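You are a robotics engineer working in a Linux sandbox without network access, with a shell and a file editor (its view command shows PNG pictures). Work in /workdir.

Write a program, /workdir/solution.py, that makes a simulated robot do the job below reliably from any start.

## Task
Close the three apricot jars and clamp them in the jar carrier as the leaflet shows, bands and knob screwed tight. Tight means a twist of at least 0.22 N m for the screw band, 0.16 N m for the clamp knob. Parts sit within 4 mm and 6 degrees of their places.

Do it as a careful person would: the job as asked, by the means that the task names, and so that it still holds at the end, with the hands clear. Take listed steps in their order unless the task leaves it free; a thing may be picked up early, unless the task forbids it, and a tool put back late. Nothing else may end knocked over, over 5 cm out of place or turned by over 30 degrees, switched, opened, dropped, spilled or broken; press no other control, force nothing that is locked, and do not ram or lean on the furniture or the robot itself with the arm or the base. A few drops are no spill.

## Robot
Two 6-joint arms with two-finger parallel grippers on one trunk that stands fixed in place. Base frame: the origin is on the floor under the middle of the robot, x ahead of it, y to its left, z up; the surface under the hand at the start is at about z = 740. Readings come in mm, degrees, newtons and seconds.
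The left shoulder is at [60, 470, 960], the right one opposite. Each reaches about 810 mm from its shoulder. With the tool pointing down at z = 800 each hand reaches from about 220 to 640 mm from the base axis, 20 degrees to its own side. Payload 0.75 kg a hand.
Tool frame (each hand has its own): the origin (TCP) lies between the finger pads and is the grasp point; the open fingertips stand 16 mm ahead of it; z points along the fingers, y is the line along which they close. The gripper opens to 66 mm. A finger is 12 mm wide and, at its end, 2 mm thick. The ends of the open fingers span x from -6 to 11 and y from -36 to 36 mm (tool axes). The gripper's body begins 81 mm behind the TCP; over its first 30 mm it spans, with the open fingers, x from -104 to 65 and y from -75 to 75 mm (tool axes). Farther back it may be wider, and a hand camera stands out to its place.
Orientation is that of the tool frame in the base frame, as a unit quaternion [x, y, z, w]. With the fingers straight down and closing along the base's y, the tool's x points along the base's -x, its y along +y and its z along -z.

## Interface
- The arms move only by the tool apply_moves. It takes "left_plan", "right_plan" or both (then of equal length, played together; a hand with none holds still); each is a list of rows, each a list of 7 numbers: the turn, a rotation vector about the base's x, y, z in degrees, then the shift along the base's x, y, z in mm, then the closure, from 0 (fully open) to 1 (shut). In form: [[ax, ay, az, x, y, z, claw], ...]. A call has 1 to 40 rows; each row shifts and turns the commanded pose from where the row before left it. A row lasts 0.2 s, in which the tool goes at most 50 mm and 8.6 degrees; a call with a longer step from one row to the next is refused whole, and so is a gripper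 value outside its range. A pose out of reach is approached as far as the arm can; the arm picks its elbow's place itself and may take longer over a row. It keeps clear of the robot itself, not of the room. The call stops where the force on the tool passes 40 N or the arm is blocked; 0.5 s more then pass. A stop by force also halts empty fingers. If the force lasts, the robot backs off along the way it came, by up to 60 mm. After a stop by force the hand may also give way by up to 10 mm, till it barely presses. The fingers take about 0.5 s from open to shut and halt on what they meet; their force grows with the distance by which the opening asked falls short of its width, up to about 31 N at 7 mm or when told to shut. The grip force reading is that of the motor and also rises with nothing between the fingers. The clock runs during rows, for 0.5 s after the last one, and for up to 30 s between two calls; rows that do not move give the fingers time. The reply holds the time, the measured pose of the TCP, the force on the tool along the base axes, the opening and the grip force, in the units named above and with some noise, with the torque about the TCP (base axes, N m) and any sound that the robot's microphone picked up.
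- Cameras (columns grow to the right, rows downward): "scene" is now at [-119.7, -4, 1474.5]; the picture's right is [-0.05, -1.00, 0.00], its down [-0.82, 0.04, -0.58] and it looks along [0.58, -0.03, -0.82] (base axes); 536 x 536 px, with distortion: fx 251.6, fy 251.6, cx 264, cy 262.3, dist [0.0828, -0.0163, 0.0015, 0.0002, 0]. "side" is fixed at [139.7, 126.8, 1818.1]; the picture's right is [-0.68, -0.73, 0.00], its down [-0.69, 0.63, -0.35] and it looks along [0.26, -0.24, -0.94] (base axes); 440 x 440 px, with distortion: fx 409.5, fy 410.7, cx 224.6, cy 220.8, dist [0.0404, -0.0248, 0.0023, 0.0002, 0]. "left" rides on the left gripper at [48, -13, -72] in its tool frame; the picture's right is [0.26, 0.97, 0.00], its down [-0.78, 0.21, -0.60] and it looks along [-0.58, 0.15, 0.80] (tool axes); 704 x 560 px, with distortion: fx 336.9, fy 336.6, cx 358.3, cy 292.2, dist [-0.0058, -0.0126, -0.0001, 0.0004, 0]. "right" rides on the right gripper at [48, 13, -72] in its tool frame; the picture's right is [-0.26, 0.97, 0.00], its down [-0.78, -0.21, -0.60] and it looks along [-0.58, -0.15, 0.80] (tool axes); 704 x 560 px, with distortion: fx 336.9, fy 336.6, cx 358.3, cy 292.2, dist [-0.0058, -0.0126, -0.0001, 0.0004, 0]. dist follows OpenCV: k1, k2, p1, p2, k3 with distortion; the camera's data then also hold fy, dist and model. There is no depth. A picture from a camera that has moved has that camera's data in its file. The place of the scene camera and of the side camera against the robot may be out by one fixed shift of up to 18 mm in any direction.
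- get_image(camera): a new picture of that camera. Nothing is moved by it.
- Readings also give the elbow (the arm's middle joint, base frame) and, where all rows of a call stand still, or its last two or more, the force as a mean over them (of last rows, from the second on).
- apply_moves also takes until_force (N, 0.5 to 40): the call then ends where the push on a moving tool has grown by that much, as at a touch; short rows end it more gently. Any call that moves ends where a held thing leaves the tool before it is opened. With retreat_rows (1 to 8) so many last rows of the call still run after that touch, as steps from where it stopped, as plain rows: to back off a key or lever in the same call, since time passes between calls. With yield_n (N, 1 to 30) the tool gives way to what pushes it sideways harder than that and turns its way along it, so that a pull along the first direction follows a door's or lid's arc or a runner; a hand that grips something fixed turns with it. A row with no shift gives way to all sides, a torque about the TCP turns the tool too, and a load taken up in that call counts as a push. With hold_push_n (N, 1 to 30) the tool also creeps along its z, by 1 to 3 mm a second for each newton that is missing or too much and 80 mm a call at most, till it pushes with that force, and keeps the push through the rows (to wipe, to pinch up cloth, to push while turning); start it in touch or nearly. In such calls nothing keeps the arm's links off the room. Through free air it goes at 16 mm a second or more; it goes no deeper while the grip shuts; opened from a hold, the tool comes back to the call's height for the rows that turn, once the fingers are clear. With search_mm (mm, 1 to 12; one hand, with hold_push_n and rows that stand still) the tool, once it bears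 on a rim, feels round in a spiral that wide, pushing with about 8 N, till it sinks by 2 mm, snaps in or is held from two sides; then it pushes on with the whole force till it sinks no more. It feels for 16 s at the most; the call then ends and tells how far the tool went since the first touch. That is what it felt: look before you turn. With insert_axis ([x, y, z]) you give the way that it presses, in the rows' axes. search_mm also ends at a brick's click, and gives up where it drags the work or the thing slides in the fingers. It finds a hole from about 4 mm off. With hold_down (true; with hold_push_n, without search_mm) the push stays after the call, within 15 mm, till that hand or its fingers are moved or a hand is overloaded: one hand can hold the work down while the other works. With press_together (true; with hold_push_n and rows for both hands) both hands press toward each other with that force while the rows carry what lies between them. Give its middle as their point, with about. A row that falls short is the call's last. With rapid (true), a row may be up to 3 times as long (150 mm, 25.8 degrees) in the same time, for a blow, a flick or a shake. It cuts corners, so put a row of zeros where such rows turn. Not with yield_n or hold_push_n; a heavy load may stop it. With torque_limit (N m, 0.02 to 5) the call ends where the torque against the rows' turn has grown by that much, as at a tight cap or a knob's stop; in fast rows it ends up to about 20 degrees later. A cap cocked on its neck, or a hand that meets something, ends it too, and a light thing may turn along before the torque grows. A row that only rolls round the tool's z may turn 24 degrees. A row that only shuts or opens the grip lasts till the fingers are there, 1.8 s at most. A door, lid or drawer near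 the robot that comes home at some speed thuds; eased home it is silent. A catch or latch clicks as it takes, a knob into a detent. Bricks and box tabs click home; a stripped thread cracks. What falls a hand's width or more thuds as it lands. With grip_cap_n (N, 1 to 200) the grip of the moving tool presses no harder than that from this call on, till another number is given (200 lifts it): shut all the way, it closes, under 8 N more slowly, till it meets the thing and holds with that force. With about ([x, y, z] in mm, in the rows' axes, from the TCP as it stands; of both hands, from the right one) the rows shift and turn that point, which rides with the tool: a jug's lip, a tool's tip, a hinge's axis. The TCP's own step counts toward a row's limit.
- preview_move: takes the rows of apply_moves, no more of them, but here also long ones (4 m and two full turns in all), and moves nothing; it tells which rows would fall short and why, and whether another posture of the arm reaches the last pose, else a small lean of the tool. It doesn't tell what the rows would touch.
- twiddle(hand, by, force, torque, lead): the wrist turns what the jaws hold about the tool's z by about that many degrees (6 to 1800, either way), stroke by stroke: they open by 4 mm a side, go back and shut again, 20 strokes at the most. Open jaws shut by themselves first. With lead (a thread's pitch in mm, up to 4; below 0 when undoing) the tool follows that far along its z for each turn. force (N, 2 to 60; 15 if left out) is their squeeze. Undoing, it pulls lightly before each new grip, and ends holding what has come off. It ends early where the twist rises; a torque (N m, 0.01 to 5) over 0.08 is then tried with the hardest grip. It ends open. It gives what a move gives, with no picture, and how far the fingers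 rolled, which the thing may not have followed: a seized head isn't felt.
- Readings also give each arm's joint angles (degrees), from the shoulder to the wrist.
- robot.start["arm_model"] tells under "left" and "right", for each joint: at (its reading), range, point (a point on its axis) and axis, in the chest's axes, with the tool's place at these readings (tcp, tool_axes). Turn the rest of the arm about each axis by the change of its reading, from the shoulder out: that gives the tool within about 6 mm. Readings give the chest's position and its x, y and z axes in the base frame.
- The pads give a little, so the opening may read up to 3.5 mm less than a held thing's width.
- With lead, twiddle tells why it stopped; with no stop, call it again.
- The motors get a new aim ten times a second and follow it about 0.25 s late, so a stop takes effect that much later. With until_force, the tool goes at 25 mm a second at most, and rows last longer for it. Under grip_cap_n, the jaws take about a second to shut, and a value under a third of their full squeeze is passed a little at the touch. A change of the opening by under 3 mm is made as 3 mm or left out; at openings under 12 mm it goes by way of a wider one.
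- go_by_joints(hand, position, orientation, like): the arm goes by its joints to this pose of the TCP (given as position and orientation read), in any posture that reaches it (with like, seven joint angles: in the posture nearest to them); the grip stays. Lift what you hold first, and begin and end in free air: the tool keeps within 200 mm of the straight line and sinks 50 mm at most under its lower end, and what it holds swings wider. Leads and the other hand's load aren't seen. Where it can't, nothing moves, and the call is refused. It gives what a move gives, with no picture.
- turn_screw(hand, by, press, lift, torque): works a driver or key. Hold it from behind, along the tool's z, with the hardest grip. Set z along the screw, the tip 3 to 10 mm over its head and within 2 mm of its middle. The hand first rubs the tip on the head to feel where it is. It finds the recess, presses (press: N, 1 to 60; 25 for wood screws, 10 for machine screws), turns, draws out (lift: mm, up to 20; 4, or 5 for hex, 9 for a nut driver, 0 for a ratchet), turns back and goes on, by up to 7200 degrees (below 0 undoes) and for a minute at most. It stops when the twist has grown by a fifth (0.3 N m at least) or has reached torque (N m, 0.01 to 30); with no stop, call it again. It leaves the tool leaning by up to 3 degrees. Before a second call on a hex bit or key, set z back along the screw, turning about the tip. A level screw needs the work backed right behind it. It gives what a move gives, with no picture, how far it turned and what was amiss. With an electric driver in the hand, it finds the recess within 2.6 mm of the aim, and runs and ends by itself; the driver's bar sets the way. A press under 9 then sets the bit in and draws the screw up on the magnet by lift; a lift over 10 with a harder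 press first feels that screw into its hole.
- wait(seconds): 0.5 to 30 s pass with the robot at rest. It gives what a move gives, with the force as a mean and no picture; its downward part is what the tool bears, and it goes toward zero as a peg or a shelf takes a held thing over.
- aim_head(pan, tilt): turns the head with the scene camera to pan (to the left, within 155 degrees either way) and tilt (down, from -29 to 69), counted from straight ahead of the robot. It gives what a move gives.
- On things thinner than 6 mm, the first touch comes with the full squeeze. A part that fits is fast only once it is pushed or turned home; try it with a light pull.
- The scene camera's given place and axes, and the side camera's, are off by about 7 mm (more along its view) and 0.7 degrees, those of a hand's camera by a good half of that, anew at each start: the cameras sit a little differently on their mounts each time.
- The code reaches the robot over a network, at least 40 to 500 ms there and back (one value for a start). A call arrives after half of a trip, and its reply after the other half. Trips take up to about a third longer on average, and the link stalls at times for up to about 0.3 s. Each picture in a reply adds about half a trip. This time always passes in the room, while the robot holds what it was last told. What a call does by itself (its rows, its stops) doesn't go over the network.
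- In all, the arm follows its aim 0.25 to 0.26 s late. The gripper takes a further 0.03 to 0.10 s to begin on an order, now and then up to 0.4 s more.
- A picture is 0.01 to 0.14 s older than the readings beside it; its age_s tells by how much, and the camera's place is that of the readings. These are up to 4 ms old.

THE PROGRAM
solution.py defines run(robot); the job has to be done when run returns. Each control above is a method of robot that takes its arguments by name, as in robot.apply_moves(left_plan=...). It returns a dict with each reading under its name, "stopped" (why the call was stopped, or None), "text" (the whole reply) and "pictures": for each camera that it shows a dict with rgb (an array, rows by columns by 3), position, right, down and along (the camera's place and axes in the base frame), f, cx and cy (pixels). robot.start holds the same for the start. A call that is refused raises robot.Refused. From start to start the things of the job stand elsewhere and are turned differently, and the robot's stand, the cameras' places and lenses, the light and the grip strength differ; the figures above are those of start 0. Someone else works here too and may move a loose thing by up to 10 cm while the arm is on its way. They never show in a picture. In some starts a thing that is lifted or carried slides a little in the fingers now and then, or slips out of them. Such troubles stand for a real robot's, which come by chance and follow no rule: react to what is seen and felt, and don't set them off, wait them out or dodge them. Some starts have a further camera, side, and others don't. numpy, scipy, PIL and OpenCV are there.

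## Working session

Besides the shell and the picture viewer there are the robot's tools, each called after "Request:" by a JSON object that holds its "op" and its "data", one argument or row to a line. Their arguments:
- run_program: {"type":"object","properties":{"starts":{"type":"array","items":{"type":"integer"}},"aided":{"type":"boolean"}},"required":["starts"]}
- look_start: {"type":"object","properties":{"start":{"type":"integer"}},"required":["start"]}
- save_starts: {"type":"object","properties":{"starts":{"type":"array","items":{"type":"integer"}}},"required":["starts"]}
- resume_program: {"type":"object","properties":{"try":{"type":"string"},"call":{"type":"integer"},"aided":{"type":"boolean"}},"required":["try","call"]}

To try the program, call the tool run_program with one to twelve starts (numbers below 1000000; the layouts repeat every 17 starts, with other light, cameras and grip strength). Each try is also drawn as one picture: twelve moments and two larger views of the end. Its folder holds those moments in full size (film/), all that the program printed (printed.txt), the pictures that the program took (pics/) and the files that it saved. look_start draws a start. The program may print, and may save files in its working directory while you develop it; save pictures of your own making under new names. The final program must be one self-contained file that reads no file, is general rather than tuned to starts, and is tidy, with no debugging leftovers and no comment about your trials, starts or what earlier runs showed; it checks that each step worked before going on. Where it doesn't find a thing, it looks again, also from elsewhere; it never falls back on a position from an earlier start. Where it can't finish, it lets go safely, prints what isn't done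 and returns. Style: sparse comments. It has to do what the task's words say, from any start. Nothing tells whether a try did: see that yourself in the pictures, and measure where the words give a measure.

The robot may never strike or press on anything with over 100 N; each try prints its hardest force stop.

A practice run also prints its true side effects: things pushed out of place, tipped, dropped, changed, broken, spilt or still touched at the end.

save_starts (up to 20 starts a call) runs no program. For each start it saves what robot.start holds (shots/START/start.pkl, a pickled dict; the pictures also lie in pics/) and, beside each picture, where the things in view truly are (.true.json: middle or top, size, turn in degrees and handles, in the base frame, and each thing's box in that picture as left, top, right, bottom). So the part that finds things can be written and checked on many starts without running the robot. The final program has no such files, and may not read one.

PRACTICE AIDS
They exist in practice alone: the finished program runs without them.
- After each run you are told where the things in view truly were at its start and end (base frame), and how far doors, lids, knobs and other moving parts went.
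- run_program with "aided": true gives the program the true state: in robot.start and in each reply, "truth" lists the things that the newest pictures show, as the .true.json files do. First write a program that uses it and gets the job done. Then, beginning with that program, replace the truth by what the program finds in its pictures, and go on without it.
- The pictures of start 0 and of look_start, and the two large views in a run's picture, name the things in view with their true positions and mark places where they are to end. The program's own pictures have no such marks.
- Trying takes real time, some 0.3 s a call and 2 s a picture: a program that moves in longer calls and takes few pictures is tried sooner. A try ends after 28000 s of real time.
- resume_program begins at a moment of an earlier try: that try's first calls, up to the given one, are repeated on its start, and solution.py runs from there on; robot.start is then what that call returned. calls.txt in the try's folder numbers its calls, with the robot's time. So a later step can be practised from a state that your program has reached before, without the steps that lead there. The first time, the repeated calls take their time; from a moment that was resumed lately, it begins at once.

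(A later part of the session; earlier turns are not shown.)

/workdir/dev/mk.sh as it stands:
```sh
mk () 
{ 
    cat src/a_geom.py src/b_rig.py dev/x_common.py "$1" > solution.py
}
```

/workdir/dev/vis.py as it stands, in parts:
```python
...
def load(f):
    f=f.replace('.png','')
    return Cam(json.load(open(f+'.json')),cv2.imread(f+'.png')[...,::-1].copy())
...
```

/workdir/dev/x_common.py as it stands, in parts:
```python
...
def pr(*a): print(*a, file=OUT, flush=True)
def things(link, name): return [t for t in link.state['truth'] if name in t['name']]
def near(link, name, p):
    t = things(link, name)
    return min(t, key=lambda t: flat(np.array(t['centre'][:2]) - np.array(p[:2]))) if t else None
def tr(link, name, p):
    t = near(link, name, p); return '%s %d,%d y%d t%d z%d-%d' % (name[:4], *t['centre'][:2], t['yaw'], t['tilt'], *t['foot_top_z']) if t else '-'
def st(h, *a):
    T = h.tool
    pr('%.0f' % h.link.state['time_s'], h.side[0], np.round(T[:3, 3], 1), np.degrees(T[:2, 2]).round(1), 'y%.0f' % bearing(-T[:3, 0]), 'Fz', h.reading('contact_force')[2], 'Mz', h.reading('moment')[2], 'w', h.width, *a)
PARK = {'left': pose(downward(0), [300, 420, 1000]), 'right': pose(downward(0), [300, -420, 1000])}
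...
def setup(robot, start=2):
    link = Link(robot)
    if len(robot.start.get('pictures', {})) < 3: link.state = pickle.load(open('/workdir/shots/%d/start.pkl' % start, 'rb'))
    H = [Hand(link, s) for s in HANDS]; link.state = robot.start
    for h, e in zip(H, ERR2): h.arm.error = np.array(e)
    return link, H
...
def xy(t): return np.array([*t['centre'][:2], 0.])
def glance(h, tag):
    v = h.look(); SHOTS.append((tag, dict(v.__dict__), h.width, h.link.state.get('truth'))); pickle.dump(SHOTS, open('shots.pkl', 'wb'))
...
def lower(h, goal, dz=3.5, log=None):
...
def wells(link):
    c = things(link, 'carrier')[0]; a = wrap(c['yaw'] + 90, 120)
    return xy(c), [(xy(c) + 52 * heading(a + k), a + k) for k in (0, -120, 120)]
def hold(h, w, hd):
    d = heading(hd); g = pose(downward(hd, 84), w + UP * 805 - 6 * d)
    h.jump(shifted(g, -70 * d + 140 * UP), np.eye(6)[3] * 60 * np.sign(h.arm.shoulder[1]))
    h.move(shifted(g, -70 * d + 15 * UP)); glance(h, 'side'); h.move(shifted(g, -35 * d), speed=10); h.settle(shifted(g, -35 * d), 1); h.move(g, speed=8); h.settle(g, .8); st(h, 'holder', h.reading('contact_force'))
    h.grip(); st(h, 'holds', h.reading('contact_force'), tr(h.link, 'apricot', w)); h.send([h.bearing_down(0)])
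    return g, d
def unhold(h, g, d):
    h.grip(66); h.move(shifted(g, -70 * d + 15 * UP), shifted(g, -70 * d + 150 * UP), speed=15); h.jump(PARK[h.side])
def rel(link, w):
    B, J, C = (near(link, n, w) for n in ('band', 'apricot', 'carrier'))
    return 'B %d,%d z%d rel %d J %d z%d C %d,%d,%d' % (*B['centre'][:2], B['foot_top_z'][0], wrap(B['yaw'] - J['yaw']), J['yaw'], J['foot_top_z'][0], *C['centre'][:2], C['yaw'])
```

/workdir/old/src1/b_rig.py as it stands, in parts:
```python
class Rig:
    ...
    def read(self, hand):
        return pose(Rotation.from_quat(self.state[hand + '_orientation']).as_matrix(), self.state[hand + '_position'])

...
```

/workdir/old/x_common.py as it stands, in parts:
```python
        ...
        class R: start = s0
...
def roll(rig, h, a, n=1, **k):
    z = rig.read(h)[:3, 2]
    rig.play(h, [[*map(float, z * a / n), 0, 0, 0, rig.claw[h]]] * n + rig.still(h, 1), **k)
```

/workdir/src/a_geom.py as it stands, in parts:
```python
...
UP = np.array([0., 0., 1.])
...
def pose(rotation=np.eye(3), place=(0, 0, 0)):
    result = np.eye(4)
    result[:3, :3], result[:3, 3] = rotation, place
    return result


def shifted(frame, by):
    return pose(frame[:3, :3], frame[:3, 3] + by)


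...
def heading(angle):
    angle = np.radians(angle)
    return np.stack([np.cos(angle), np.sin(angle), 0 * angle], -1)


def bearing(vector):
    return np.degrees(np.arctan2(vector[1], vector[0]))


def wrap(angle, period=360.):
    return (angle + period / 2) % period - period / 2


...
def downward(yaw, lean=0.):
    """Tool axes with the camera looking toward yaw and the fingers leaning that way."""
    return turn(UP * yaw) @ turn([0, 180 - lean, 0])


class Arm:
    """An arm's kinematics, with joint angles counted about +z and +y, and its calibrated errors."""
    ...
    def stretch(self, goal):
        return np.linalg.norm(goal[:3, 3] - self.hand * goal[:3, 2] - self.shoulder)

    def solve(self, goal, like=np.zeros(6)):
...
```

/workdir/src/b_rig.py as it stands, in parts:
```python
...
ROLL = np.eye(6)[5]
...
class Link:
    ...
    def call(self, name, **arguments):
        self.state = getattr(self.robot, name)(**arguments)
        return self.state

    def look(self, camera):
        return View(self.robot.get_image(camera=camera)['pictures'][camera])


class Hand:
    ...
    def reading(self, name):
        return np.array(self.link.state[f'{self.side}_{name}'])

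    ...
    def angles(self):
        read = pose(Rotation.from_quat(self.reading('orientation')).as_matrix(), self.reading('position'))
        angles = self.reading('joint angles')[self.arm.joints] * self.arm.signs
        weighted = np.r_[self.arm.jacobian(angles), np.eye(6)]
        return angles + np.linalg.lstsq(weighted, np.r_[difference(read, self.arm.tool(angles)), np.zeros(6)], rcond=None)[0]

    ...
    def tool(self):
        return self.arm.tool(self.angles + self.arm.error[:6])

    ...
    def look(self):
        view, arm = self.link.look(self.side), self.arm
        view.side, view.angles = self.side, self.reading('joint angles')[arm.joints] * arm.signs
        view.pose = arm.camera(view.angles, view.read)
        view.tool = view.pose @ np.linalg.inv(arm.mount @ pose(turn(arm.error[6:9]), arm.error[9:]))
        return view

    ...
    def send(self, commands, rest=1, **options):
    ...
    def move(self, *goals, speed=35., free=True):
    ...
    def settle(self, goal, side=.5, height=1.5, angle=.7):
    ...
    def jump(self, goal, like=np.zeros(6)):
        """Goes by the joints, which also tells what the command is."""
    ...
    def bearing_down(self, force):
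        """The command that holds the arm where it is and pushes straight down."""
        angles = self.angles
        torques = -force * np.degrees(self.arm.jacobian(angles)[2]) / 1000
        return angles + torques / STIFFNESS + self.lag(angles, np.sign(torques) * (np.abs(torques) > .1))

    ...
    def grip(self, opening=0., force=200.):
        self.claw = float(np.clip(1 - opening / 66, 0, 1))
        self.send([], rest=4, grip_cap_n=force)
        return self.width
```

Request:
{"op": "resume_program", "data": {
  "try": "018_start2",
  "call": 349,
  "aided": true
}}

```text
start 2: the program crashed; ended at 728 s after 144 calls; force stops 0; side effects: jc jar0 is still touched; jc band1 is still touched; picture: runs/020_start2/film.png
truly, at the start (base frame, mm): jar carrier middle [322.0, -8.0, 806.0], turned -107.0 degrees; apricot jar middle [558.0, 253.0, 785.0], turned -51.0 degrees; sealing lid middle [456.0, -439.0, 746.0], turned 53.0 degrees; apricot jar middle [416.0, 312.0, 785.0], turned -140.0 degrees; sealing lid middle [655.0, -175.0, 746.0], turned -157.0 degrees; apricot jar middle [520.0, 368.0, 785.0], turned -161.0 degrees; sealing lid middle [302.0, -317.0, 746.0], turned -44.0 degrees; clamp star middle [592.0, 21.0, 748.0], turned 115.0 degrees; screw band middle [539.0, -178.0, 750.0], turned 121.0 degrees; screw band middle [724.0, -322.0, 750.0], turned 127.0 degrees; screw band middle [457.0, -276.0, 750.0], turned -89.0 degrees; clamp knob middle [661.0, -418.0, 754.0], turned -81.0 degrees
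truly, at the end (base frame, mm): jar carrier middle [305.0, 3.0, 806.0], turned -89.0 degrees; apricot jar middle [282.0, 56.0, 798.0], turned -87.0 degrees; sealing lid middle [278.0, -42.0, 838.0], turned 109.0 degrees; apricot jar middle [357.0, 5.0, 793.0], turned -111.0 degrees; sealing lid middle [285.0, 66.0, 842.0], turned -65.0 degrees; apricot jar middle [278.0, -42.0, 793.0], turned 92.0 degrees; sealing lid middle [357.0, 6.0, 838.0], turned -72.0 degrees; clamp star middle [592.0, 21.0, 748.0], turned 115.0 degrees; screw band middle [357.0, 5.0, 844.0], turned 93.0 degrees; screw band middle [286.0, 66.0, 841.0], turned 35.0 degrees; screw band middle [278.0, -42.0, 844.0], turned -55.0 degrees; clamp knob middle [661.0, -418.0, 754.0], turned -81.0 degrees
Traceback (most recent call last):
  File "solution.py", line 484, in run
    top.roll(s, c0 + ROLL * done, rest=2); done += s
    ~~~~~~~~^^^^^^^^^^^^^^^^^^^^^^^^^^^^^
  File "solution.py", line 378, in roll
    self.send([start + ROLL * angle * (k + 1) / count for k in range(count)], **options)
    ~~~~~~~~~^^^^^^^^^^^^^^^^^^^^^^^^^^^^^^^^^^^^^^^^^^^^^^^^^^^^^^^^^^^^^^^^^^^^^^^^^^^
  File "solution.py", line 301, in send
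    raise Trouble(f'the {self.side} arm was stopped: {stopped}')
<run_path>.Trouble: the right arm was stopped: stopped in row 3 (right hand): the held thing left the tool; the commanded pose is now the measured one
```

```bash
cd /workdir; cat runs/020_start2/out.txt | cut -c1-150
```

```text
536 l [276.7  53.4 803.5] [  5.2 -56.7] y-85 Fz -3.7 Mz -0.15 w 65.8 holder [ 0.7  0.5 -3.7]
538 l [277.8  53.9 803.6] [  5.2 -56.7] y-85 Fz 0.1 Mz 0.09 w 55.2 holds [-0.1  0.1  0.1] apri 277,48 y-87 t0 z748-838
560 r [278.3  48.5 854.7] [ 0.2 -0. ] y176 Fz -0.3 Mz 0.05 w 52.1 shut B 277,49 z834 rel -38 J -87 z748 C 304,3,-89
567 r [278.8  48.2 852.5] [ 0.5 -0. ] y66 Fz -2.5 Mz 0.01 w 62.2 open B 277,48 z833 rel -148 J -87 z748 C 304,3,-89
574 r [278.6  48.1 854.1] [0.2 0.3] y176 Fz 3.4 Mz 0.04 w 52.3 shut B 277,48 z833 rel -148 J -87 z748 C 304,3,-89
581 r [278.1  47.4 853. ] [ 0.3 -0.2] y67 Fz -1.9 Mz 0.0 w 62.4 open B 277,48 z832 rel 103 J -88 z748 C 304,3,-89
597 r [278.8  48.4 853. ] [ 0. -0.] y176 Fz 6.9 Mz 0.03 w 52.8 shut B 278,49 z832 rel 102 J -87 z748 C 304,3,-89
10 lag 0.65 Mz 0.06 z853.0 B 277,49 z832 rel 93 J -87 z748 C 304,3,-89 []
20 lag 0.77 Mz 0.04 z852.8 B 278,49 z831 rel 83 J -87 z748 C 304,3,-89 []
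30 lag 0.65 Mz 0.0 z852.7 B 277,48 z831 rel 73 J -87 z748 C 304,3,-89 []
40 lag 0.37 Mz 0.03 z852.6 B 277,48 z831 rel 62 J -87 z748 C 304,3,-89 []
50 lag 0.70 Mz 0.08 z852.5 B 277,48 z831 rel 53 J -87 z748 C 304,3,-89 []
60 lag 0.58 Mz 0.03 z852.3 B 277,48 z831 rel 43 J -87 z748 C 304,3,-89 []
70 lag 0.27 Mz 0.0 z852.2 B 277,48 z831 rel 32 J -87 z748 C 304,3,-89 []
80 lag 0.57 Mz 0.01 z852.1 B 277,48 z831 rel 23 J -87 z748 C 304,3,-89 []
90 lag 0.54 Mz 0.03 z852.0 B 277,48 z831 rel 14 J -88 z748 C 304,3,-89 []
100 lag 0.54 Mz 0.02 z851.8 B 277,48 z831 rel 4 J -88 z748 C 304,3,-89 []
110 lag 0.62 Mz 0.06 z851.7 B 277,48 z830 rel -6 J -88 z748 C 304,3,-89 []
617 r [278.4  48.2 851.8] [ 0.2 -0.3] y67 Fz -0.1 Mz 0.0 w 61.7 open B 277,48 z831 rel -6 J -88 z748 C 304,3,-89
623 r [278.3  48.2 854.8] [-0.1 -0.4] y176 Fz 0.5 Mz 0.07 w 53.0 shut B 277,48 z831 rel -6 J -88 z748 C 304,3,-89
10 lag 0.49 Mz 0.04 z854.6 B 277,48 z830 rel -16 J -88 z748 C 304,3,-89 []
20 lag 0.67 Mz 0.02 z854.5 B 277,48 z830 rel -26 J -88 z748 C 304,3,-89 []
30 lag 0.55 Mz 0.02 z854.4 B 277,48 z830 rel -36 J -88 z748 C 304,3,-89 []
40 lag 0.65 Mz 0.02 z854.3 B 277,48 z830 rel -46 J -88 z748 C 304,3,-89 []
50 lag 0.58 Mz 0.04 z854.2 B 277,48 z830 rel -56 J -88 z748 C 304,3,-89 []
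60 lag 0.38 Mz 0.08 z854.1 B 277,48 z830 rel -66 J -88 z748 C 304,3,-89 []
70 lag 0.63 Mz 0.05 z853.9 B 277,48 z830 rel -76 J -88 z748 C 304,3,-89 []
80 lag 0.25 Mz 0.06 z853.8 B 277,48 z830 rel -86 J -88 z748 C 304,3,-89 []
90 lag 0.48 Mz 0.06 z853.7 B 276,48 z829 rel -96 J -88 z748 C 304,3,-89 []
100 lag 0.63 Mz 0.07 z853.7 B 276,48 z829 rel -106 J -88 z748 C 304,3,-89 []
110 lag 0.32 Mz 0.04 z853.7 B 276,48 z829 rel -116 J -88 z748 C 304,3,-89 []
643 r [278.3  48.6 855.8] [-0.1 -0.9] y67 Fz -0.7 Mz 0.0 w 62.2 open B 276,48 z829 rel -116 J -88 z748 C 304,3,-89
649 r [278.4  47.8 855.1] [0.  0.1] y176 Fz 0.1 Mz 0.08 w 52.8 shut B 277,48 z829 rel -116 J -88 z748 C 304,3,-89
10 lag 0.30 Mz 0.06 z854.8 B 277,48 z829 rel -126 J -88 z748 C 304,3,-89 []
20 lag 0.31 Mz 0.07 z854.6 B 277,48 z829 rel -136 J -88 z748 C 304,3,-89 []
30 lag 0.21 Mz 0.07 z854.5 B 277,48 z829 rel -146 J -88 z748 C 304,3,-89 []
40 lag 0.30 Mz 0.05 z854.4 B 277,48 z829 rel -156 J -88 z748 C 304,3,-89 []
50 lag 0.47 Mz 0.03 z854.3 B 277,48 z829 rel -166 J -88 z748 C 304,3,-89 []
60 lag 0.30 Mz 0.02 z854.1 B 277,48 z829 rel -176 J -88 z748 C 304,3,-89 []
70 lag 0.48 Mz 0.03 z854.0 B 277,48 z828 rel 174 J -88 z748 C 304,3,-89 []
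80 lag 0.26 Mz 0.01 z853.8 B 277,48 z828 rel 164 J -88 z748 C 304,3,-89 []
90 lag 0.53 Mz 0.07 z853.7 B 277,48 z828 rel 155 J -88 z748 C 304,3,-89 []
100 lag 0.42 Mz 0.12 z853.6 B 277,48 z828 rel 145 J -88 z748 C 304,3,-89 []
110 lag 0.75 Mz 0.1 z853.5 B 277,48 z828 rel 135 J -88 z748 C 304,3,-89 []
669 r [277.9  47.3 854.1] [ 0.1 -0.6] y66 Fz -1.3 Mz -0.04 w 61.9 open B 277,48 z828 rel 134 J -88 z748 C 304,3,-89
688 r [279.2  48.1 855. ] [-0.  -0.7] y176 Fz 0.4 Mz 0.0 w 52.6 shut B 277,48 z828 rel 135 J -88 z748 C 304,3,-89
10 lag 1.84 Mz 0.29 z854.9 B 277,48 z828 rel 127 J -88 z748 C 304,3,-89 []
12 lag 2.36 Mz 0.4 z854.7 B 277,48 z828 rel 126 J -88 z748 C 304,3,-89 []
14 lag 2.88 Mz 0.47 z854.5 B 277,48 z828 rel 126 J -88 z748 C 304,3,-89 []
16 lag 3.38 Mz 0.53 z854.1 B 277,48 z828 rel 125 J -88 z748 C 304,3,-89 []
18 lag 3.44 Mz 0.58 z854.0 B 276,48 z828 rel 125 J -88 z748 C 304,3,-89 []
20 lag 3.67 Mz 0.64 z853.4 B 276,48 z828 rel 125 J -88 z748 C 304,3,-89 []
22 lag 3.96 Mz 0.62 z853.1 B 276,48 z828 rel 125 J -88 z748 C 304,3,-89 []
24 lag 3.67 Mz 0.65 z853.3 B 276,48 z828 rel 124 J -88 z748 C 304,3,-89 []
26 lag 0.96 Mz 0.19 z853.3 B 276,48 z828 rel 124 J -88 z748 C 304,3,-89 []
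36 lag 3.36 Mz 0.5 z852.6 B 276,48 z828 rel 124 J -88 z748 C 304,3,-89 []
38 lag 1.75 Mz 0.32 z852.0 B 277,48 z828 rel 124 J -88 z748 C 304,3,-89 []
40 lag 0.01 Mz 0.06 z852.1 B 278,49 z828 rel 124 J -88 z748 C 304,3,-89 []
50 lag 4.28 Mz 0.76 z852.1 B 278,49 z828 rel 124 J -88 z748 C 304,3,-89 []
52 lag 5.72 Mz 1.01 z852.2 B 278,49 z828 rel 124 J -88 z748 C 304,3,-89 []
54 lag 2.00 Mz 0.36 z852.6 B 278,50 z828 rel 124 J -88 z748 C 304,3,-89 []
56 lag -0.38 Mz 0.0 z853.1 B 279,52 z827 rel 123 J -87 z747 C 304,4,-89 []
66 lag 2.90 Mz 0.45 z854.1 B 280,54 z826 rel 123 J -87 z747 C 303,5,-89 []
68 lag 4.79 Mz 0.78 z854.0 B 280,54 z826 rel 123 J -87 z747 C 303,5,-89 []
70 lag 4.47 Mz 0.76 z854.4 B 280,55 z826 rel 123 J -87 z746 C 303,5,-89 []
72 lag 1.77 Mz 0.31 z855.6 B 281,57 z826 rel 123 J -87 z746 C 303,5,-89 []
74 lag 2.09 Mz 0.37 z855.9 B 281,58 z825 rel 123 J -87 z746 C 303,6,-89 []
76 lag 2.23 Mz 0.35 z856.1 B 282,58 z825 rel 123 J -87 z746 C 303,6,-89 []
78 lag 2.24 Mz 0.36 z856.4 B 282,59 z825 rel 123 J -87 z746 C 303,6,-89 []
80 lag 2.24 Mz 0.4 z856.6 B 282,59 z825 rel 123 J -87 z745 C 303,6,-89 []
82 lag 2.46 Mz 0.44 z856.8 B 282,60 z824 rel 123 J -87 z745 C 303,6,-89 []
84 lag 0.03 Mz 0.08 z858.0 B 284,62 z824 rel 123 J -87 z745 C 303,6,-89 []
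94 lag 1.10 Mz 0.16 z859.7 B 286,64 z823 rel 123 J -87 z744 C 303,7,-89 []
```

View /workdir/runs/020_start2/film.png

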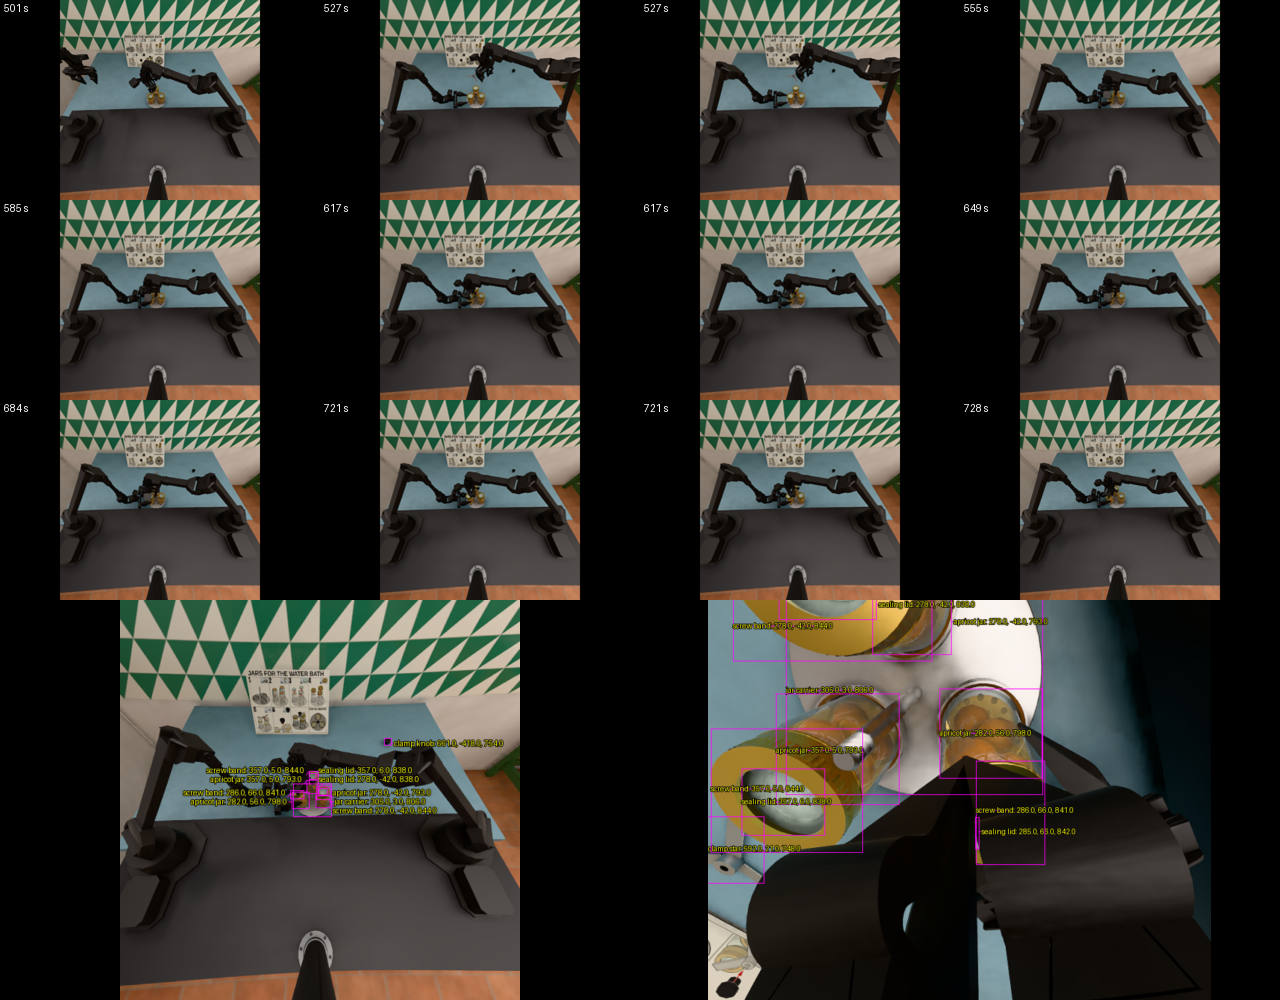

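```bash
cd /workdir; cat >> dev/x_common.py <<'EOF'
def sounds(link): return [l for l in link.state['text'].split('\n') if 'sound' in l or 'crack' in l or 'heard' in l or 'icro' in l]
def screw(top, G, opening, aim, info, stroke=110, force=3, strokes=12):
    link = top.link; total = 0
    top.move(shifted(G, UP * 60)); top.settle(shifted(G, UP * 25))
    for k in range(strokes):
        top.settle(G); top.grip(); c0 = top.bearing_down(force); z0 = top.tool[2, 3]; w0 = top.width
        done = 0; lag = 0; lags = []
        while done < stroke and lag < aim:
            s = 8 if lag < 1.1 else 1.5
            top.roll(s, c0 + ROLL * done, rest=2); done += s
            lag = top.command[5] - top.angles[5]; lags.append('%.1f' % lag)
        total += done
        pr(total, 'w', w0, 'z %.1f %.1f' % (z0, top.tool[2, 3]), ' '.join(lags[-7:]), 'Mz', top.reading('moment')[2], info(), sounds(link))
        top.send([top.bearing_down(0)]); top.grip(opening)
        if lag >= aim: break
        top.roll(-done, top.bearing_down(0)); G = shifted(G, -UP * done / 90 * .8)
    st(top, 'end', info()); top.move(shifted(top.tool, UP * 90))
EOF
cat > dev/x8.py <<'EOF'
def run(robot):
    link, (L, R) = setup(robot)
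    for h in (L, R): h.jump(PARK[h.side])
    R.move(pose(downward(50), [330, -60, 1000])); link.call('wait', seconds=1)
    for k, holder, top, hd in ((2, L, R, -85), (0, L, R, -125), (1, R, L, 85)):
        c, W = wells(link); w, a = W[k]; w = xy(near(link, 'band', w))
        top.jump(PARK[top.side])
        g, d = hold(holder, w, hd)
        screw(top, pose(downward(a + 55), w + UP * 853), 62, 2.3, lambda: rel(link, w))
        top.look(); top.move(PARK[top.side]); unhold(holder, g, d)
EOF
. dev/mk.sh; mk dev/x8.py
```

```text
(no output)
```

Request:
{"op": "resume_program", "data": {
  "try": "018_start2",
  "call": 349,
  "aided": true
}}

```text
start 2: the program crashed; ended at 748 s after 151 calls; force stops 0; side effects: none; picture: runs/021_start2/film.png
truly, at the start (base frame, mm): jar carrier middle [322.0, -8.0, 806.0], turned -107.0 degrees; apricot jar middle [558.0, 253.0, 785.0], turned -51.0 degrees; sealing lid middle [456.0, -439.0, 746.0], turned 53.0 degrees; apricot jar middle [416.0, 312.0, 785.0], turned -140.0 degrees; sealing lid middle [655.0, -175.0, 746.0], turned -157.0 degrees; apricot jar middle [520.0, 368.0, 785.0], turned -161.0 degrees; sealing lid middle [302.0, -317.0, 746.0], turned -44.0 degrees; clamp star middle [592.0, 21.0, 748.0], turned 115.0 degrees; screw band middle [539.0, -178.0, 750.0], turned 121.0 degrees; screw band middle [724.0, -322.0, 750.0], turned 127.0 degrees; screw band middle [457.0, -276.0, 750.0], turned -89.0 degrees; clamp knob middle [661.0, -418.0, 754.0], turned -81.0 degrees
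truly, at the end (base frame, mm): jar carrier middle [304.0, 3.0, 806.0], turned -89.0 degrees; apricot jar middle [276.0, 47.0, 793.0], turned -88.0 degrees; sealing lid middle [277.0, -43.0, 838.0], turned 110.0 degrees; apricot jar middle [356.0, 4.0, 793.0], turned -111.0 degrees; sealing lid middle [275.0, 46.0, 838.0], turned -66.0 degrees; apricot jar middle [278.0, -43.0, 793.0], turned 93.0 degrees; sealing lid middle [356.0, 5.0, 838.0], turned -72.0 degrees; clamp star middle [592.0, 21.0, 748.0], turned 115.0 degrees; screw band middle [356.0, 4.0, 844.0], turned 93.0 degrees; screw band middle [276.0, 47.0, 838.0], turned 37.0 degrees; screw band middle [278.0, -43.0, 844.0], turned -54.0 degrees; clamp knob middle [661.0, -418.0, 754.0], turned -81.0 degrees; leaflet middle [850.0, 113.0, 873.0], turned -91.0 degrees
Traceback (most recent call last):
  File "solution.py", line 494, in run
    g, d = hold(holder, w, hd)
           ~~~~^^^^^^^^^^^^^^^
  File "solution.py", line 462, in hold
    h.move(shifted(g, -70 * d + 15 * UP)); glance(h, 'side'); h.move(shifted(g, -35 * d), speed=10); h.settle(shifted(g, -35 * d), 1); h.move(g, speed=8); h.settle(g, .8); st(h, 'holder', h.reading('contact_force'))
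                                                              ~~~~~~^^^^^^^^^^^^^^^^^^^^^^^^^^^^^^^
  File "solution.py", line 321, in move
    raise Trouble(f'the {self.side} arm does not reach {goal[:3, 3].round()}')
<run_path>.Trouble: the left arm does not reach [380.  38. 805.]
```

```bash
cd /workdir; cat runs/021_start2/out.txt | cut -c1-170; tail -3 runs/021_start2/calls.txt | cut -c1-150
```

```text
537 l [276.6  53.8 803.8] [  5.3 -56.7] y-85 Fz -2.6 Mz -0.12 w 65.8 holder [ 1.9 -1.  -2.6]
539 l [277.7  54.  803.9] [  5.5 -56.7] y-85 Fz 0.1 Mz 0.11 w 55.2 holds [ 0.4 -0.1  0.1] apri 277,48 y-87 t0 z748-838
112 w 52.1 z 853.7 852.4 0.2 0.4 0.4 0.0 0.5 0.3 0.5 Mz 0.11 B 277,47 z833 rel -150 J -87 z748 C 304,3,-89 []
224 w 52.3 z 854.0 852.5 0.4 0.5 0.4 0.2 0.3 0.2 0.4 Mz 0.04 B 277,47 z832 rel 98 J -87 z748 C 304,3,-89 []
336 w 52.3 z 851.1 849.8 0.7 0.6 0.4 0.2 0.4 0.2 0.3 Mz 0.03 B 277,46 z830 rel -14 J -88 z748 C 304,3,-89 []
448 w 52.3 z 851.8 849.6 0.2 0.3 0.5 0.6 0.5 0.3 0.2 Mz 0.08 B 276,46 z829 rel -126 J -88 z748 C 304,3,-89 []
560 w 52.3 z 850.3 848.7 0.4 0.2 -0.0 0.1 0.1 0.2 3.8 Mz 0.6 B 276,47 z828 rel 125 J -88 z748 C 304,3,-89 []
726 r [277.1  45.1 849.1] [-0.1 -1.2] y68 Fz -0.6 Mz 0.02 w 62.2 end B 276,47 z828 rel 125 J -88 z748 C 304,3,-89
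498 745.7 s go_by_joints
499 747.4 s apply_moves
500 747.6 s get_image
```

```bash
cd /workdir; cat dev/coll.py; cat > tmp/q.py <<'EOF'
import pickle,sys
exec(open('src/a_geom.py').read())
np.set_printoptions(precision=1, suppress=True, linewidth=200)
s=pickle.load(open('shots/2/start.pkl','rb')); A=Arm(s,'left'); print(A.low,A.high,A.upper,A.fore,A.hand,A.shoulder)
for hd in (-100,-110,-115,-120,-125):
  d=heading(hd)
  for b in (6,40,76):
    g=pose(downward(hd,84),np.array([357,0,805])-b*d); print(hd,b,A.solve(g,np.eye(6)[3]*60),A.stretch(g).round())
EOF
python3 tmp/q.py
```

```text
exec(open('src/a_geom.py').read())
np.set_printoptions(precision=1, suppress=True, linewidth=220)
def box(x,y,z,s=4):
    g=[np.linspace(a,b,max(2,int(abs(b-a)/s)+1)) for a,b in (x,y,z)]
    P=np.stack(np.meshgrid(*g,indexing='ij'),-1); m=np.ones(P.shape[:3],bool); m[1:-1,1:-1,1:-1]=False
    return P[m]
def gripper(w,side=1):
    P=[]
    Z=[-75,-55,-45,-20,0,16]
    for z in np.arange(-75,17,3.5):
        f=lambda v: np.interp(z,Z,v)
        b=box((f([-24,-25,-31,-19,-10,-6]),f([19,22,29,18,12,11])),(w+f([6,3,2,1,0,0]),w+f([27,27,27,19,10,3])),(z,z+.01),3)
        P+=[b,b*[1,-1,1]]
    P+=[box((-24,19),(-75,75),(-100,-75)),box((-38,30),(-20,20),(-110,-85)),box((-38,15),(-37,37),(-165,-100)),box((20,64),(13*side-10,13*side+10),(-93,-71)),
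        box((-117,-62),(-21,21),(-141,-97)),box((-62,-38),(-15,15),(-135,-110)),box((-30,30),(-30,30),(-225,-165))]
    return np.vstack(P)
def cyl(P,c,r,z0,z1):
    a=flat(P-np.r_[c,0])-r; b=np.maximum(z0-P[:,2],P[:,2]-z1)
    return (np.hypot(np.maximum(a,0),np.maximum(b,0))+np.minimum(np.maximum(a,b),0)).min()
# jar at origin, post at (+52,0)
def world(P):
    return dict(table=P[:,2].min()-740,plate=cyl(P,(52,0),88,740,748),well=cyl(P,(0,0),33,740,764),post=cyl(P,(52,0),5,740,872),
      nb=min(cyl(P,(78,s*45),28,748,855) for s in (1,-1)),band=cyl(P,(0,0),27,829,854))
if __name__=='__main__':
    G=gripper(28,-1); Go=gripper(33,-1); top=gripper(31)
    yaws=np.arange(0,360,15); print(' '*60,yaws)
    for roll in (0,180):
        for lean in (55,65,75,85):
            for dev in (0,45):
              for zh in (800,815):
                T=pose(downward(dev,lean)@turn([0,0,roll]),[0,0,zh]); T=shifted(T,-6*T[:3,2])
                H=np.vstack([apply(T,G),apply(T,Go)]); t=cKDTree(H); w=world(H)
                if min(w.values())<2: continue
                c=[t.query(apply(pose(downward(y),[0,0,853]),top),distance_upper_bound=40)[0].min() for y in yaws]
                print(roll,lean,dev,zh,' '.join('%s %.0f'%(k[:2],v) for k,v in w.items()).ljust(46),np.minimum(c,40).round().astype(int))
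    print([ (y,round(world(apply(pose(downward(y),[0,0,853]),top))['post'])) for y in yaws[:13]])
[-168.  -97.    9. -168.  -98. -168.] [168.  63. 171. 168. 119. 168.] 305.8458925668285 300.0270654457694 199.73309690684718 [ 60.  469.9 960. ]
-100 6 [-38.9  54.4  95.9  67.2 -70.8 -27.4] 448.0
-100 40 [-34.8  53.   99.9  70.3 -73.6 -25.5] 433.0
-100 76 [-30.1  51.9 103.4  74.1 -76.3 -23.9] 420.0
-110 6 [-37.1  57.7  86.7  79.5 -75.2 -35.1] 479.0
-110 40 [-33.   56.8  89.2  82.6 -77.8 -33.9] 471.0
-110 76 [-28.5  56.1  91.1  86.1 -80.4 -32.9] 464.0
-115 6 [-36.6  59.8  81.4  84.7 -78.1 -38.9] 496.0
-115 40 [-32.5  59.1  83.1  87.7 -80.7 -38. ] 491.0
-115 76 [-28.1  58.7  84.1  91.1 -83.3 -37.4] 487.0
-120 6 [-36.2  62.1  75.5  89.4 -81.4 -42.6] 513.0
-120 40 [-32.3  61.8  76.4  92.3 -84.  -42.1] 510.0
-120 76 [-28.1  61.8  76.4  95.4 -86.8 -41.9] 510.0
-125 6 [-36.1  64.8  69.1  93.6 -85.  -46.3] 530.0
-125 40 [-32.3  64.9  69.   96.2 -87.8 -46.2] 531.0
-125 76 [-28.3  65.3  67.8  98.9 -90.7 -46.4] 533.0
```

```bash
cd /workdir; sed -i 's/(0, L, R, -125)/(0, L, R, -115)/' dev/x8.py; . dev/mk.sh; mk dev/x8.py
```

```text
(no output)
```

Request:
{"op": "resume_program", "data": {
  "try": "018_start2",
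  "call": 349,
  "aided": true
}}

```text
start 2: the program ran to its end; ended at 1158 s after 407 calls; force stops 0; side effects: none; picture: runs/022_start2/film.png
truly, at the start (base frame, mm): jar carrier middle [322.0, -8.0, 806.0], turned -107.0 degrees; apricot jar middle [558.0, 253.0, 785.0], turned -51.0 degrees; sealing lid middle [456.0, -439.0, 746.0], turned 53.0 degrees; apricot jar middle [416.0, 312.0, 785.0], turned -140.0 degrees; sealing lid middle [655.0, -175.0, 746.0], turned -157.0 degrees; apricot jar middle [520.0, 368.0, 785.0], turned -161.0 degrees; sealing lid middle [302.0, -317.0, 746.0], turned -44.0 degrees; clamp star middle [592.0, 21.0, 748.0], turned 115.0 degrees; screw band middle [539.0, -178.0, 750.0], turned 121.0 degrees; screw band middle [724.0, -322.0, 750.0], turned 127.0 degrees; screw band middle [457.0, -276.0, 750.0], turned -89.0 degrees; clamp knob middle [661.0, -418.0, 754.0], turned -81.0 degrees
truly, at the end (base frame, mm): jar carrier middle [303.0, 3.0, 806.0], turned -89.0 degrees; apricot jar middle [275.0, 47.0, 793.0], turned -88.0 degrees; sealing lid middle [277.0, -43.0, 838.0], turned 110.0 degrees; apricot jar middle [354.0, 4.0, 793.0], turned -111.0 degrees; sealing lid middle [275.0, 48.0, 838.0], turned -65.0 degrees; apricot jar middle [277.0, -43.0, 793.0], turned 93.0 degrees; sealing lid middle [354.0, 4.0, 838.0], turned -72.0 degrees; clamp star middle [592.0, 21.0, 748.0], turned 115.0 degrees; screw band middle [354.0, 4.0, 838.0], turned -88.0 degrees; screw band middle [275.0, 47.0, 838.0], turned 37.0 degrees; screw band middle [277.0, -43.0, 838.0], turned 123.0 degrees; clamp knob middle [661.0, -418.0, 754.0], turned -81.0 degrees
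```

```bash
cd /workdir; cat runs/022_start2/out.txt | cut -c1-170; tail -1 runs/022_start2/calls.txt | cut -c1-150
```

```text
543 l [276.   54.  805.8] [  5.4 -56.8] y-85 Fz -0.1 Mz 0.14 w 65.8 holder [-0.8 -0.5 -0.1]
544 l [277.2  54.4 806.2] [  5.6 -56.7] y-85 Fz -0.7 Mz 0.09 w 55.2 holds [-0.1  0.4 -0.7] apri 277,48 y-87 t0 z748-838
112 w 52.1 z 853.4 852.3 0.5 0.5 0.3 0.6 0.6 0.3 0.6 Mz 0.11 B 277,47 z833 rel -149 J -88 z748 C 304,3,-89 []
224 w 52.3 z 851.7 850.5 0.4 0.5 0.2 0.4 0.3 0.5 0.4 Mz 0.09 B 276,47 z832 rel 99 J -88 z748 C 304,3,-89 []
336 w 52.3 z 850.4 849.3 0.6 0.4 0.4 0.2 0.5 0.6 0.6 Mz 0.12 B 276,47 z830 rel -14 J -88 z748 C 304,3,-89 []
448 w 52.1 z 849.8 848.1 0.3 0.6 0.5 0.5 0.5 0.1 0.4 Mz 0.09 B 276,47 z829 rel -127 J -88 z748 C 304,3,-89 []
560 w 52.1 z 850.4 848.8 0.6 0.2 0.7 0.1 0.5 0.3 4.2 Mz 0.7 B 276,47 z828 rel 125 J -88 z748 C 304,3,-89 []
723 r [277.6  47.4 849.3] [ 0.2 -0.3] y68 Fz -1.7 Mz 0.01 w 62.2 end B 276,47 z828 rel 125 J -88 z748 C 304,3,-89
751 l [358.9   9.1 805.5] [-24.4 -51.5] y-115 Fz -2.4 Mz 0.19 w 66.0 holder [ 0.2 -0.6 -2.4]
752 l [359.    9.1 806. ] [-24.4 -51.5] y-117 Fz -0.8 Mz -0.18 w 55.2 holds [ 6.2 -5.5 -0.8] apri 355,5 y-111 t1 z748-839
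112 w 52.1 z 853.2 851.6 0.7 0.5 0.6 0.7 0.7 0.9 0.6 Mz 0.04 B 355,4 z833 rel 92 J -111 z748 C 304,3,-89 []
224 w 52.3 z 851.2 850.0 0.3 0.8 0.4 0.7 0.5 0.7 0.7 Mz 0.05 B 355,4 z831 rel -20 J -111 z748 C 304,3,-89 []
336 w 52.3 z 849.7 848.5 0.3 0.5 0.4 0.6 0.3 0.7 0.5 Mz 0.08 B 355,4 z830 rel -132 J -111 z748 C 304,3,-89 []
448 w 52.3 z 850.0 848.5 0.5 0.7 0.3 0.6 0.4 0.7 0.5 Mz 0.02 B 354,4 z829 rel 116 J -111 z748 C 304,3,-89 []
544 w 52.6 z 849.6 848.3 0.5 0.2 0.2 0.3 0.2 0.5 3.4 Mz 0.52 B 354,4 z828 rel 23 J -111 z748 C 304,3,-89 []
935 r [356.2   3.2 848.5] [-0.   0.1] y-37 Fz 0.0 Mz -0.03 w 62.4 end B 354,4 z828 rel 23 J -111 z748 C 304,3,-89
962 r [276.3 -48.5 804.1] [ 5.2 56.8] y85 Fz -1.7 Mz -0.06 w 62.4 holder [ 0.3 -0.2 -1.7]
964 r [278.3 -49.4 804.5] [ 5.4 56.7] y85 Fz -0.3 Mz 0.1 w 55.0 holds [ 1.6  1.7 -0.3] apri 278,-44 y93 t0 z748-838
112 w 52.1 z 853.7 852.7 0.5 0.5 0.7 0.4 0.4 0.7 0.6 Mz 0.11 B 276,-42 z832 rel 101 J 93 z748 C 303,3,-89 []
224 w 52.1 z 851.3 850.1 0.6 0.6 0.1 0.3 0.6 0.8 0.5 Mz 0.05 B 276,-42 z831 rel -10 J 93 z748 C 303,3,-89 []
336 w 52.1 z 850.2 848.9 0.6 0.4 0.6 0.7 0.6 0.9 0.7 Mz 0.08 B 276,-42 z830 rel -121 J 93 z748 C 303,3,-89 []
448 w 52.1 z 848.3 846.8 0.6 0.6 0.8 0.5 0.6 0.8 0.6 Mz 0.07 B 276,-42 z829 rel 127 J 93 z748 C 303,3,-89 []
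547.0 w 52.1 z 848.4 847.2 0.7 0.5 0.9 0.8 1.3 1.9 2.7 Mz 0.37 B 275,-42 z828 rel 31 J 93 z748 C 303,3,-89 []
1140 l [278.6 -42.2 846.1] [ 0.  -0.3] y-160 Fz 0.0 Mz 0.0 w 61.9 end B 277,-43 z828 rel 30 J 93 z748 C 303,3,-89
756 1158.2 s go_by_joints
```

```bash
cd /workdir; cat > dev/x9.py <<'EOF'
def run(robot):
    link, (L, R) = setup(robot)
    for h in (L, R): h.jump(PARK[h.side]); h.grip(66)
    s = np.array([592, 21, 0.]); k = np.array([661, -418, 0.])
    for h, p in ((L, s), (R, k)):
        az = bearing(p - h.arm.shoulder)
        for lean, back, z in ((25, 60, 830), (45, 50, 800)):
            g = pose(downward(az, lean), p - back * heading(az) + UP * z)
            h.move(shifted(g, UP * 60), g); glance(h, 'x'); pr(near(link, 'star' if h is L else 'knob', p))
        h.move(shifted(g, UP * 100)); h.move(PARK[h.side])
    L.move(pose(downward(-10, 75), [680, 160, 930])); glance(L, 'leaflet')
EOF
. dev/mk.sh; mk dev/x9.py; cat dev/mont.py; ls pics tmp | head -60
```

```text
import sys,cv2,numpy as np,glob,os
# mont.py out cols scale [-r] files...
out,cols,sc=sys.argv[1],int(sys.argv[2]),float(sys.argv[3]); fs=sys.argv[4:]
rot='-r' in fs; fs=[f for f in fs if f!='-r']
ims=[]
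for f in fs:
    im=cv2.imread(f)
    if rot: im=im[::-1,::-1].copy()
    im=cv2.resize(im,None,fx=sc,fy=sc,interpolation=cv2.INTER_CUBIC if sc>1 else cv2.INTER_AREA)
    cv2.putText(im,os.path.basename(f)[:-4],(4,16),0,0.5,(0,255,255),1); ims.append(im)
H=max(i.shape[0] for i in ims);W=max(i.shape[1] for i in ims)
rows=(len(ims)+cols-1)//cols
o=np.zeros((rows*H,cols*W,3),np.uint8)
for k,i in enumerate(ims): o[k//cols*H:k//cols*H+i.shape[0],k%cols*W:k%cols*W+i.shape[1]]=i
cv2.imwrite(out,o)
pics:

tmp:
D2left.npy
D2right.npy
D5left.npy
D5right.npy
a.png
b.png
m.png
q.py
sc0.png
sc1.png
```

Request:
{"op": "resume_program", "data": {
  "try": "022_start2",
  "call": 756,
  "aided": true
}}

```text
start 2: the program ran to its end; ended at 1191 s after 18 calls; force stops 0; side effects: none; picture: runs/023_start2/film.png
truly, at the start (base frame, mm): jar carrier middle [322.0, -8.0, 806.0], turned -107.0 degrees; apricot jar middle [558.0, 253.0, 785.0], turned -51.0 degrees; sealing lid middle [456.0, -439.0, 746.0], turned 53.0 degrees; apricot jar middle [416.0, 312.0, 785.0], turned -140.0 degrees; sealing lid middle [655.0, -175.0, 746.0], turned -157.0 degrees; apricot jar middle [520.0, 368.0, 785.0], turned -161.0 degrees; sealing lid middle [302.0, -317.0, 746.0], turned -44.0 degrees; clamp star middle [592.0, 21.0, 748.0], turned 115.0 degrees; screw band middle [539.0, -178.0, 750.0], turned 121.0 degrees; screw band middle [724.0, -322.0, 750.0], turned 127.0 degrees; screw band middle [457.0, -276.0, 750.0], turned -89.0 degrees; clamp knob middle [661.0, -418.0, 754.0], turned -81.0 degrees
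truly, at the end (base frame, mm): jar carrier middle [303.0, 3.0, 806.0], turned -89.0 degrees; apricot jar middle [275.0, 47.0, 793.0], turned -88.0 degrees; sealing lid middle [277.0, -43.0, 838.0], turned 110.0 degrees; apricot jar middle [354.0, 4.0, 793.0], turned -111.0 degrees; sealing lid middle [275.0, 48.0, 838.0], turned -65.0 degrees; apricot jar middle [277.0, -43.0, 793.0], turned 93.0 degrees; sealing lid middle [354.0, 4.0, 838.0], turned -72.0 degrees; clamp star middle [592.0, 21.0, 748.0], turned 115.0 degrees; screw band middle [354.0, 4.0, 838.0], turned -88.0 degrees; screw band middle [275.0, 47.0, 838.0], turned 37.0 degrees; screw band middle [277.0, -43.0, 838.0], turned 123.0 degrees; clamp knob middle [661.0, -418.0, 754.0], turned -81.0 degrees; leaflet middle [850.0, 113.0, 873.0], turned -91.0 degrees
```

```bash
cd /workdir; cat runs/023_start2/out.txt | cut -c1-400; ls runs/023_start2/pics | tail; python3 - <<'EOF'
import pickle,cv2,numpy as np
S=pickle.load(open('runs/023_start2/shots.pkl','rb'))
im=[s[1]['rgb'][::-1,::-1] for s in S]
a=np.vstack([np.hstack([i[230:560,150:550] for i in im[:2]]),np.hstack([i[230:560,150:550] for i in im[2:4]])])
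a=np.hstack([a,cv2.resize(im[4],(830,660))])
cv2.imwrite('tmp/m.png',a[...,::-1])
EOF
```

```text
{'name': 'clamp star', 'centre': [592.0, 21.0, 748.0], 'size': [148.0, 128.0, 16.0], 'yaw': 115.0, 'tilt': 0, 'foot_top_z': [740.0, 756.0]}
{'name': 'clamp star', 'centre': [592.0, 21.0, 748.0], 'size': [148.0, 128.0, 16.0], 'yaw': 115.0, 'tilt': 0, 'foot_top_z': [740.0, 756.0]}
{'name': 'clamp knob', 'centre': [661.0, -418.0, 754.0], 'size': [36.0, 36.0, 28.0], 'yaw': -81.0, 'tilt': 0, 'foot_top_z': [740.0, 768.0]}
{'name': 'clamp knob', 'centre': [661.0, -418.0, 754.0], 'size': [36.0, 36.0, 28.0], 'yaw': -81.0, 'tilt': 0, 'foot_top_z': [740.0, 768.0]}
825_left.json
825_left.png
827_left.json
827_left.png
831_right.json
831_right.png
833_right.json
833_right.png
837_left.json
837_left.png
```

View /workdir/tmp/m.png

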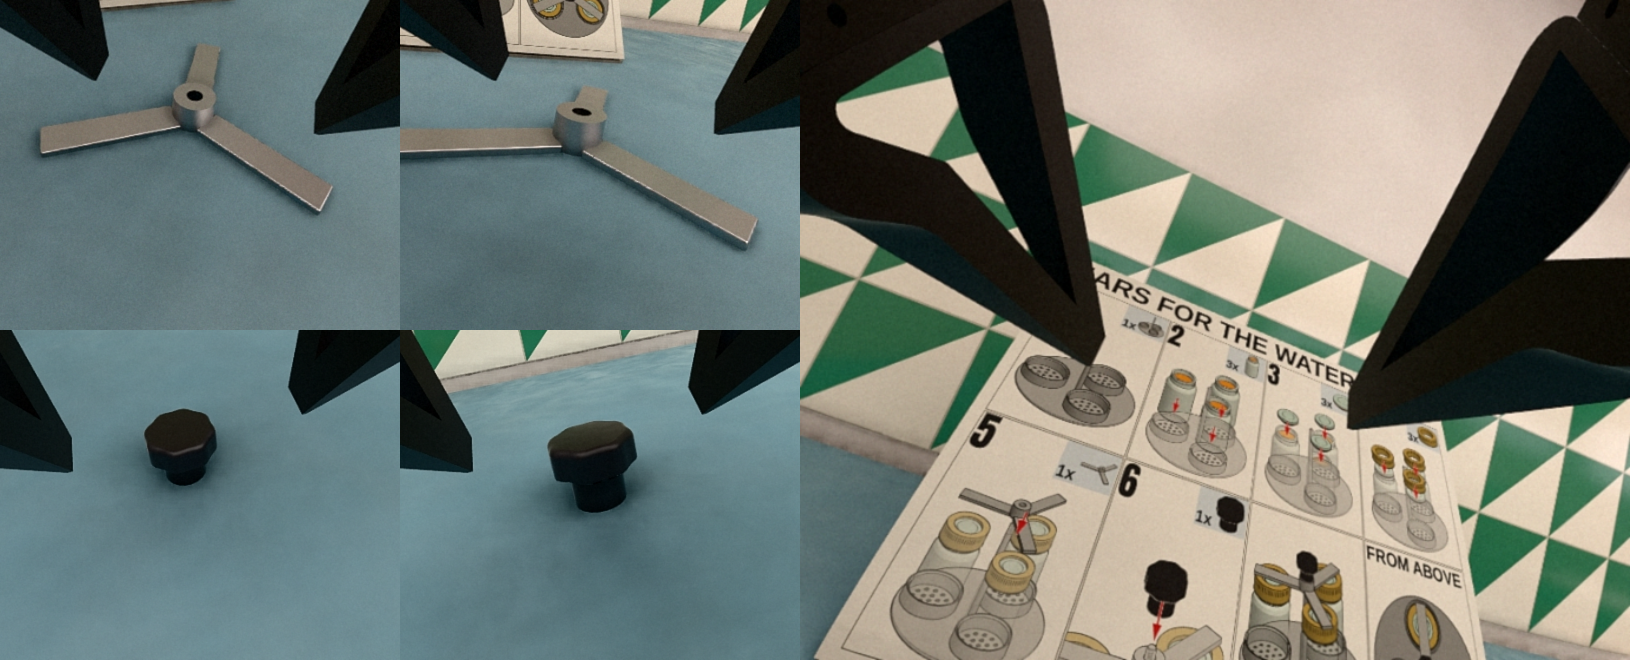

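```bash
cd /workdir; cat > dev/x10.py <<'EOF'
def hub(t): return xy(t) - 16.1 * heading(t['yaw'] + 90)
def grab(h, p, z, opening, R):
    g = pose(R, p + UP * z)
    h.move(shifted(g, UP * 110)); h.grip(opening); h.move(shifted(g, UP * 50)); glance(h, 'hover')
    h.move(shifted(g, UP * 25), speed=15); h.settle(shifted(g, UP * 25), 1); h.move(g, speed=8); h.settle(g, .6); h.grip(); st(h, 'got'); glance(h, 'got')
    h.move(shifted(g, UP * 30), shifted(g, UP * 110), speed=20)
def put(h, p, z, opening, R):
    g = pose(R, p + UP * z)
    h.move(shifted(g, UP * 110), shifted(g, UP * 12), speed=25); lower(h, shifted(g, -UP)); h.grip(opening); h.move(shifted(g, UP * 130))
def run(robot):
    link, (L, R) = setup(robot)
    for h in (L, R): h.jump(PARK[h.side]); h.grip(66)
    h = R; az = lambda p: bearing(p - h.arm.shoulder)
    h.move(pose(downward(40, 20), [520, -80, 950])); link.call('wait', seconds=1)
    s = hub(things(link, 'star')[0]); pr(s)
    grab(h, s, 760, 45, downward(az(s), 35)); to = np.array([420, -250, 0.])
    put(h, to, 760, 45, downward(az(to), 35))
    t = things(link, 'star')[0]; s = hub(t); pr(t, s)
    y = az(s); grab(h, s, 761.5, 45, downward(y))
    t = things(link, 'star')[0]; rel_yaw = t['yaw'] - bearing(-h.tool[:3, 0]); pr(t, hub(t) - h.tool[:3, 3])
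    h.move(pose(downward(60), [310, -20, 950])); c, W = wells(link)
    yaw = az(c) + wrap(W[0][1] - 90 - rel_yaw - az(c), 120)
    h.move(pose(downward(yaw), c + UP * 945)); t = things(link, 'star')[0]; off = (hub(t) - h.tool[:3, 3]) * [1, 1, 0]; pr(t, off)
    g = pose(downward(yaw), c - off + UP * 869)
    h.move(shifted(g, UP * 40), speed=15); h.settle(shifted(g, UP * 30)); glance(h, 'over')
    L_ = lambda: (hub(things(link, 'star')[0])[:2], tr(link, 'star', c), tr(link, 'carrier', c))
    ok = lower(h, g, log=L_); st(h, ok)
EOF
. dev/mk.sh; mk dev/x10.py
```

```text
(no output)
```

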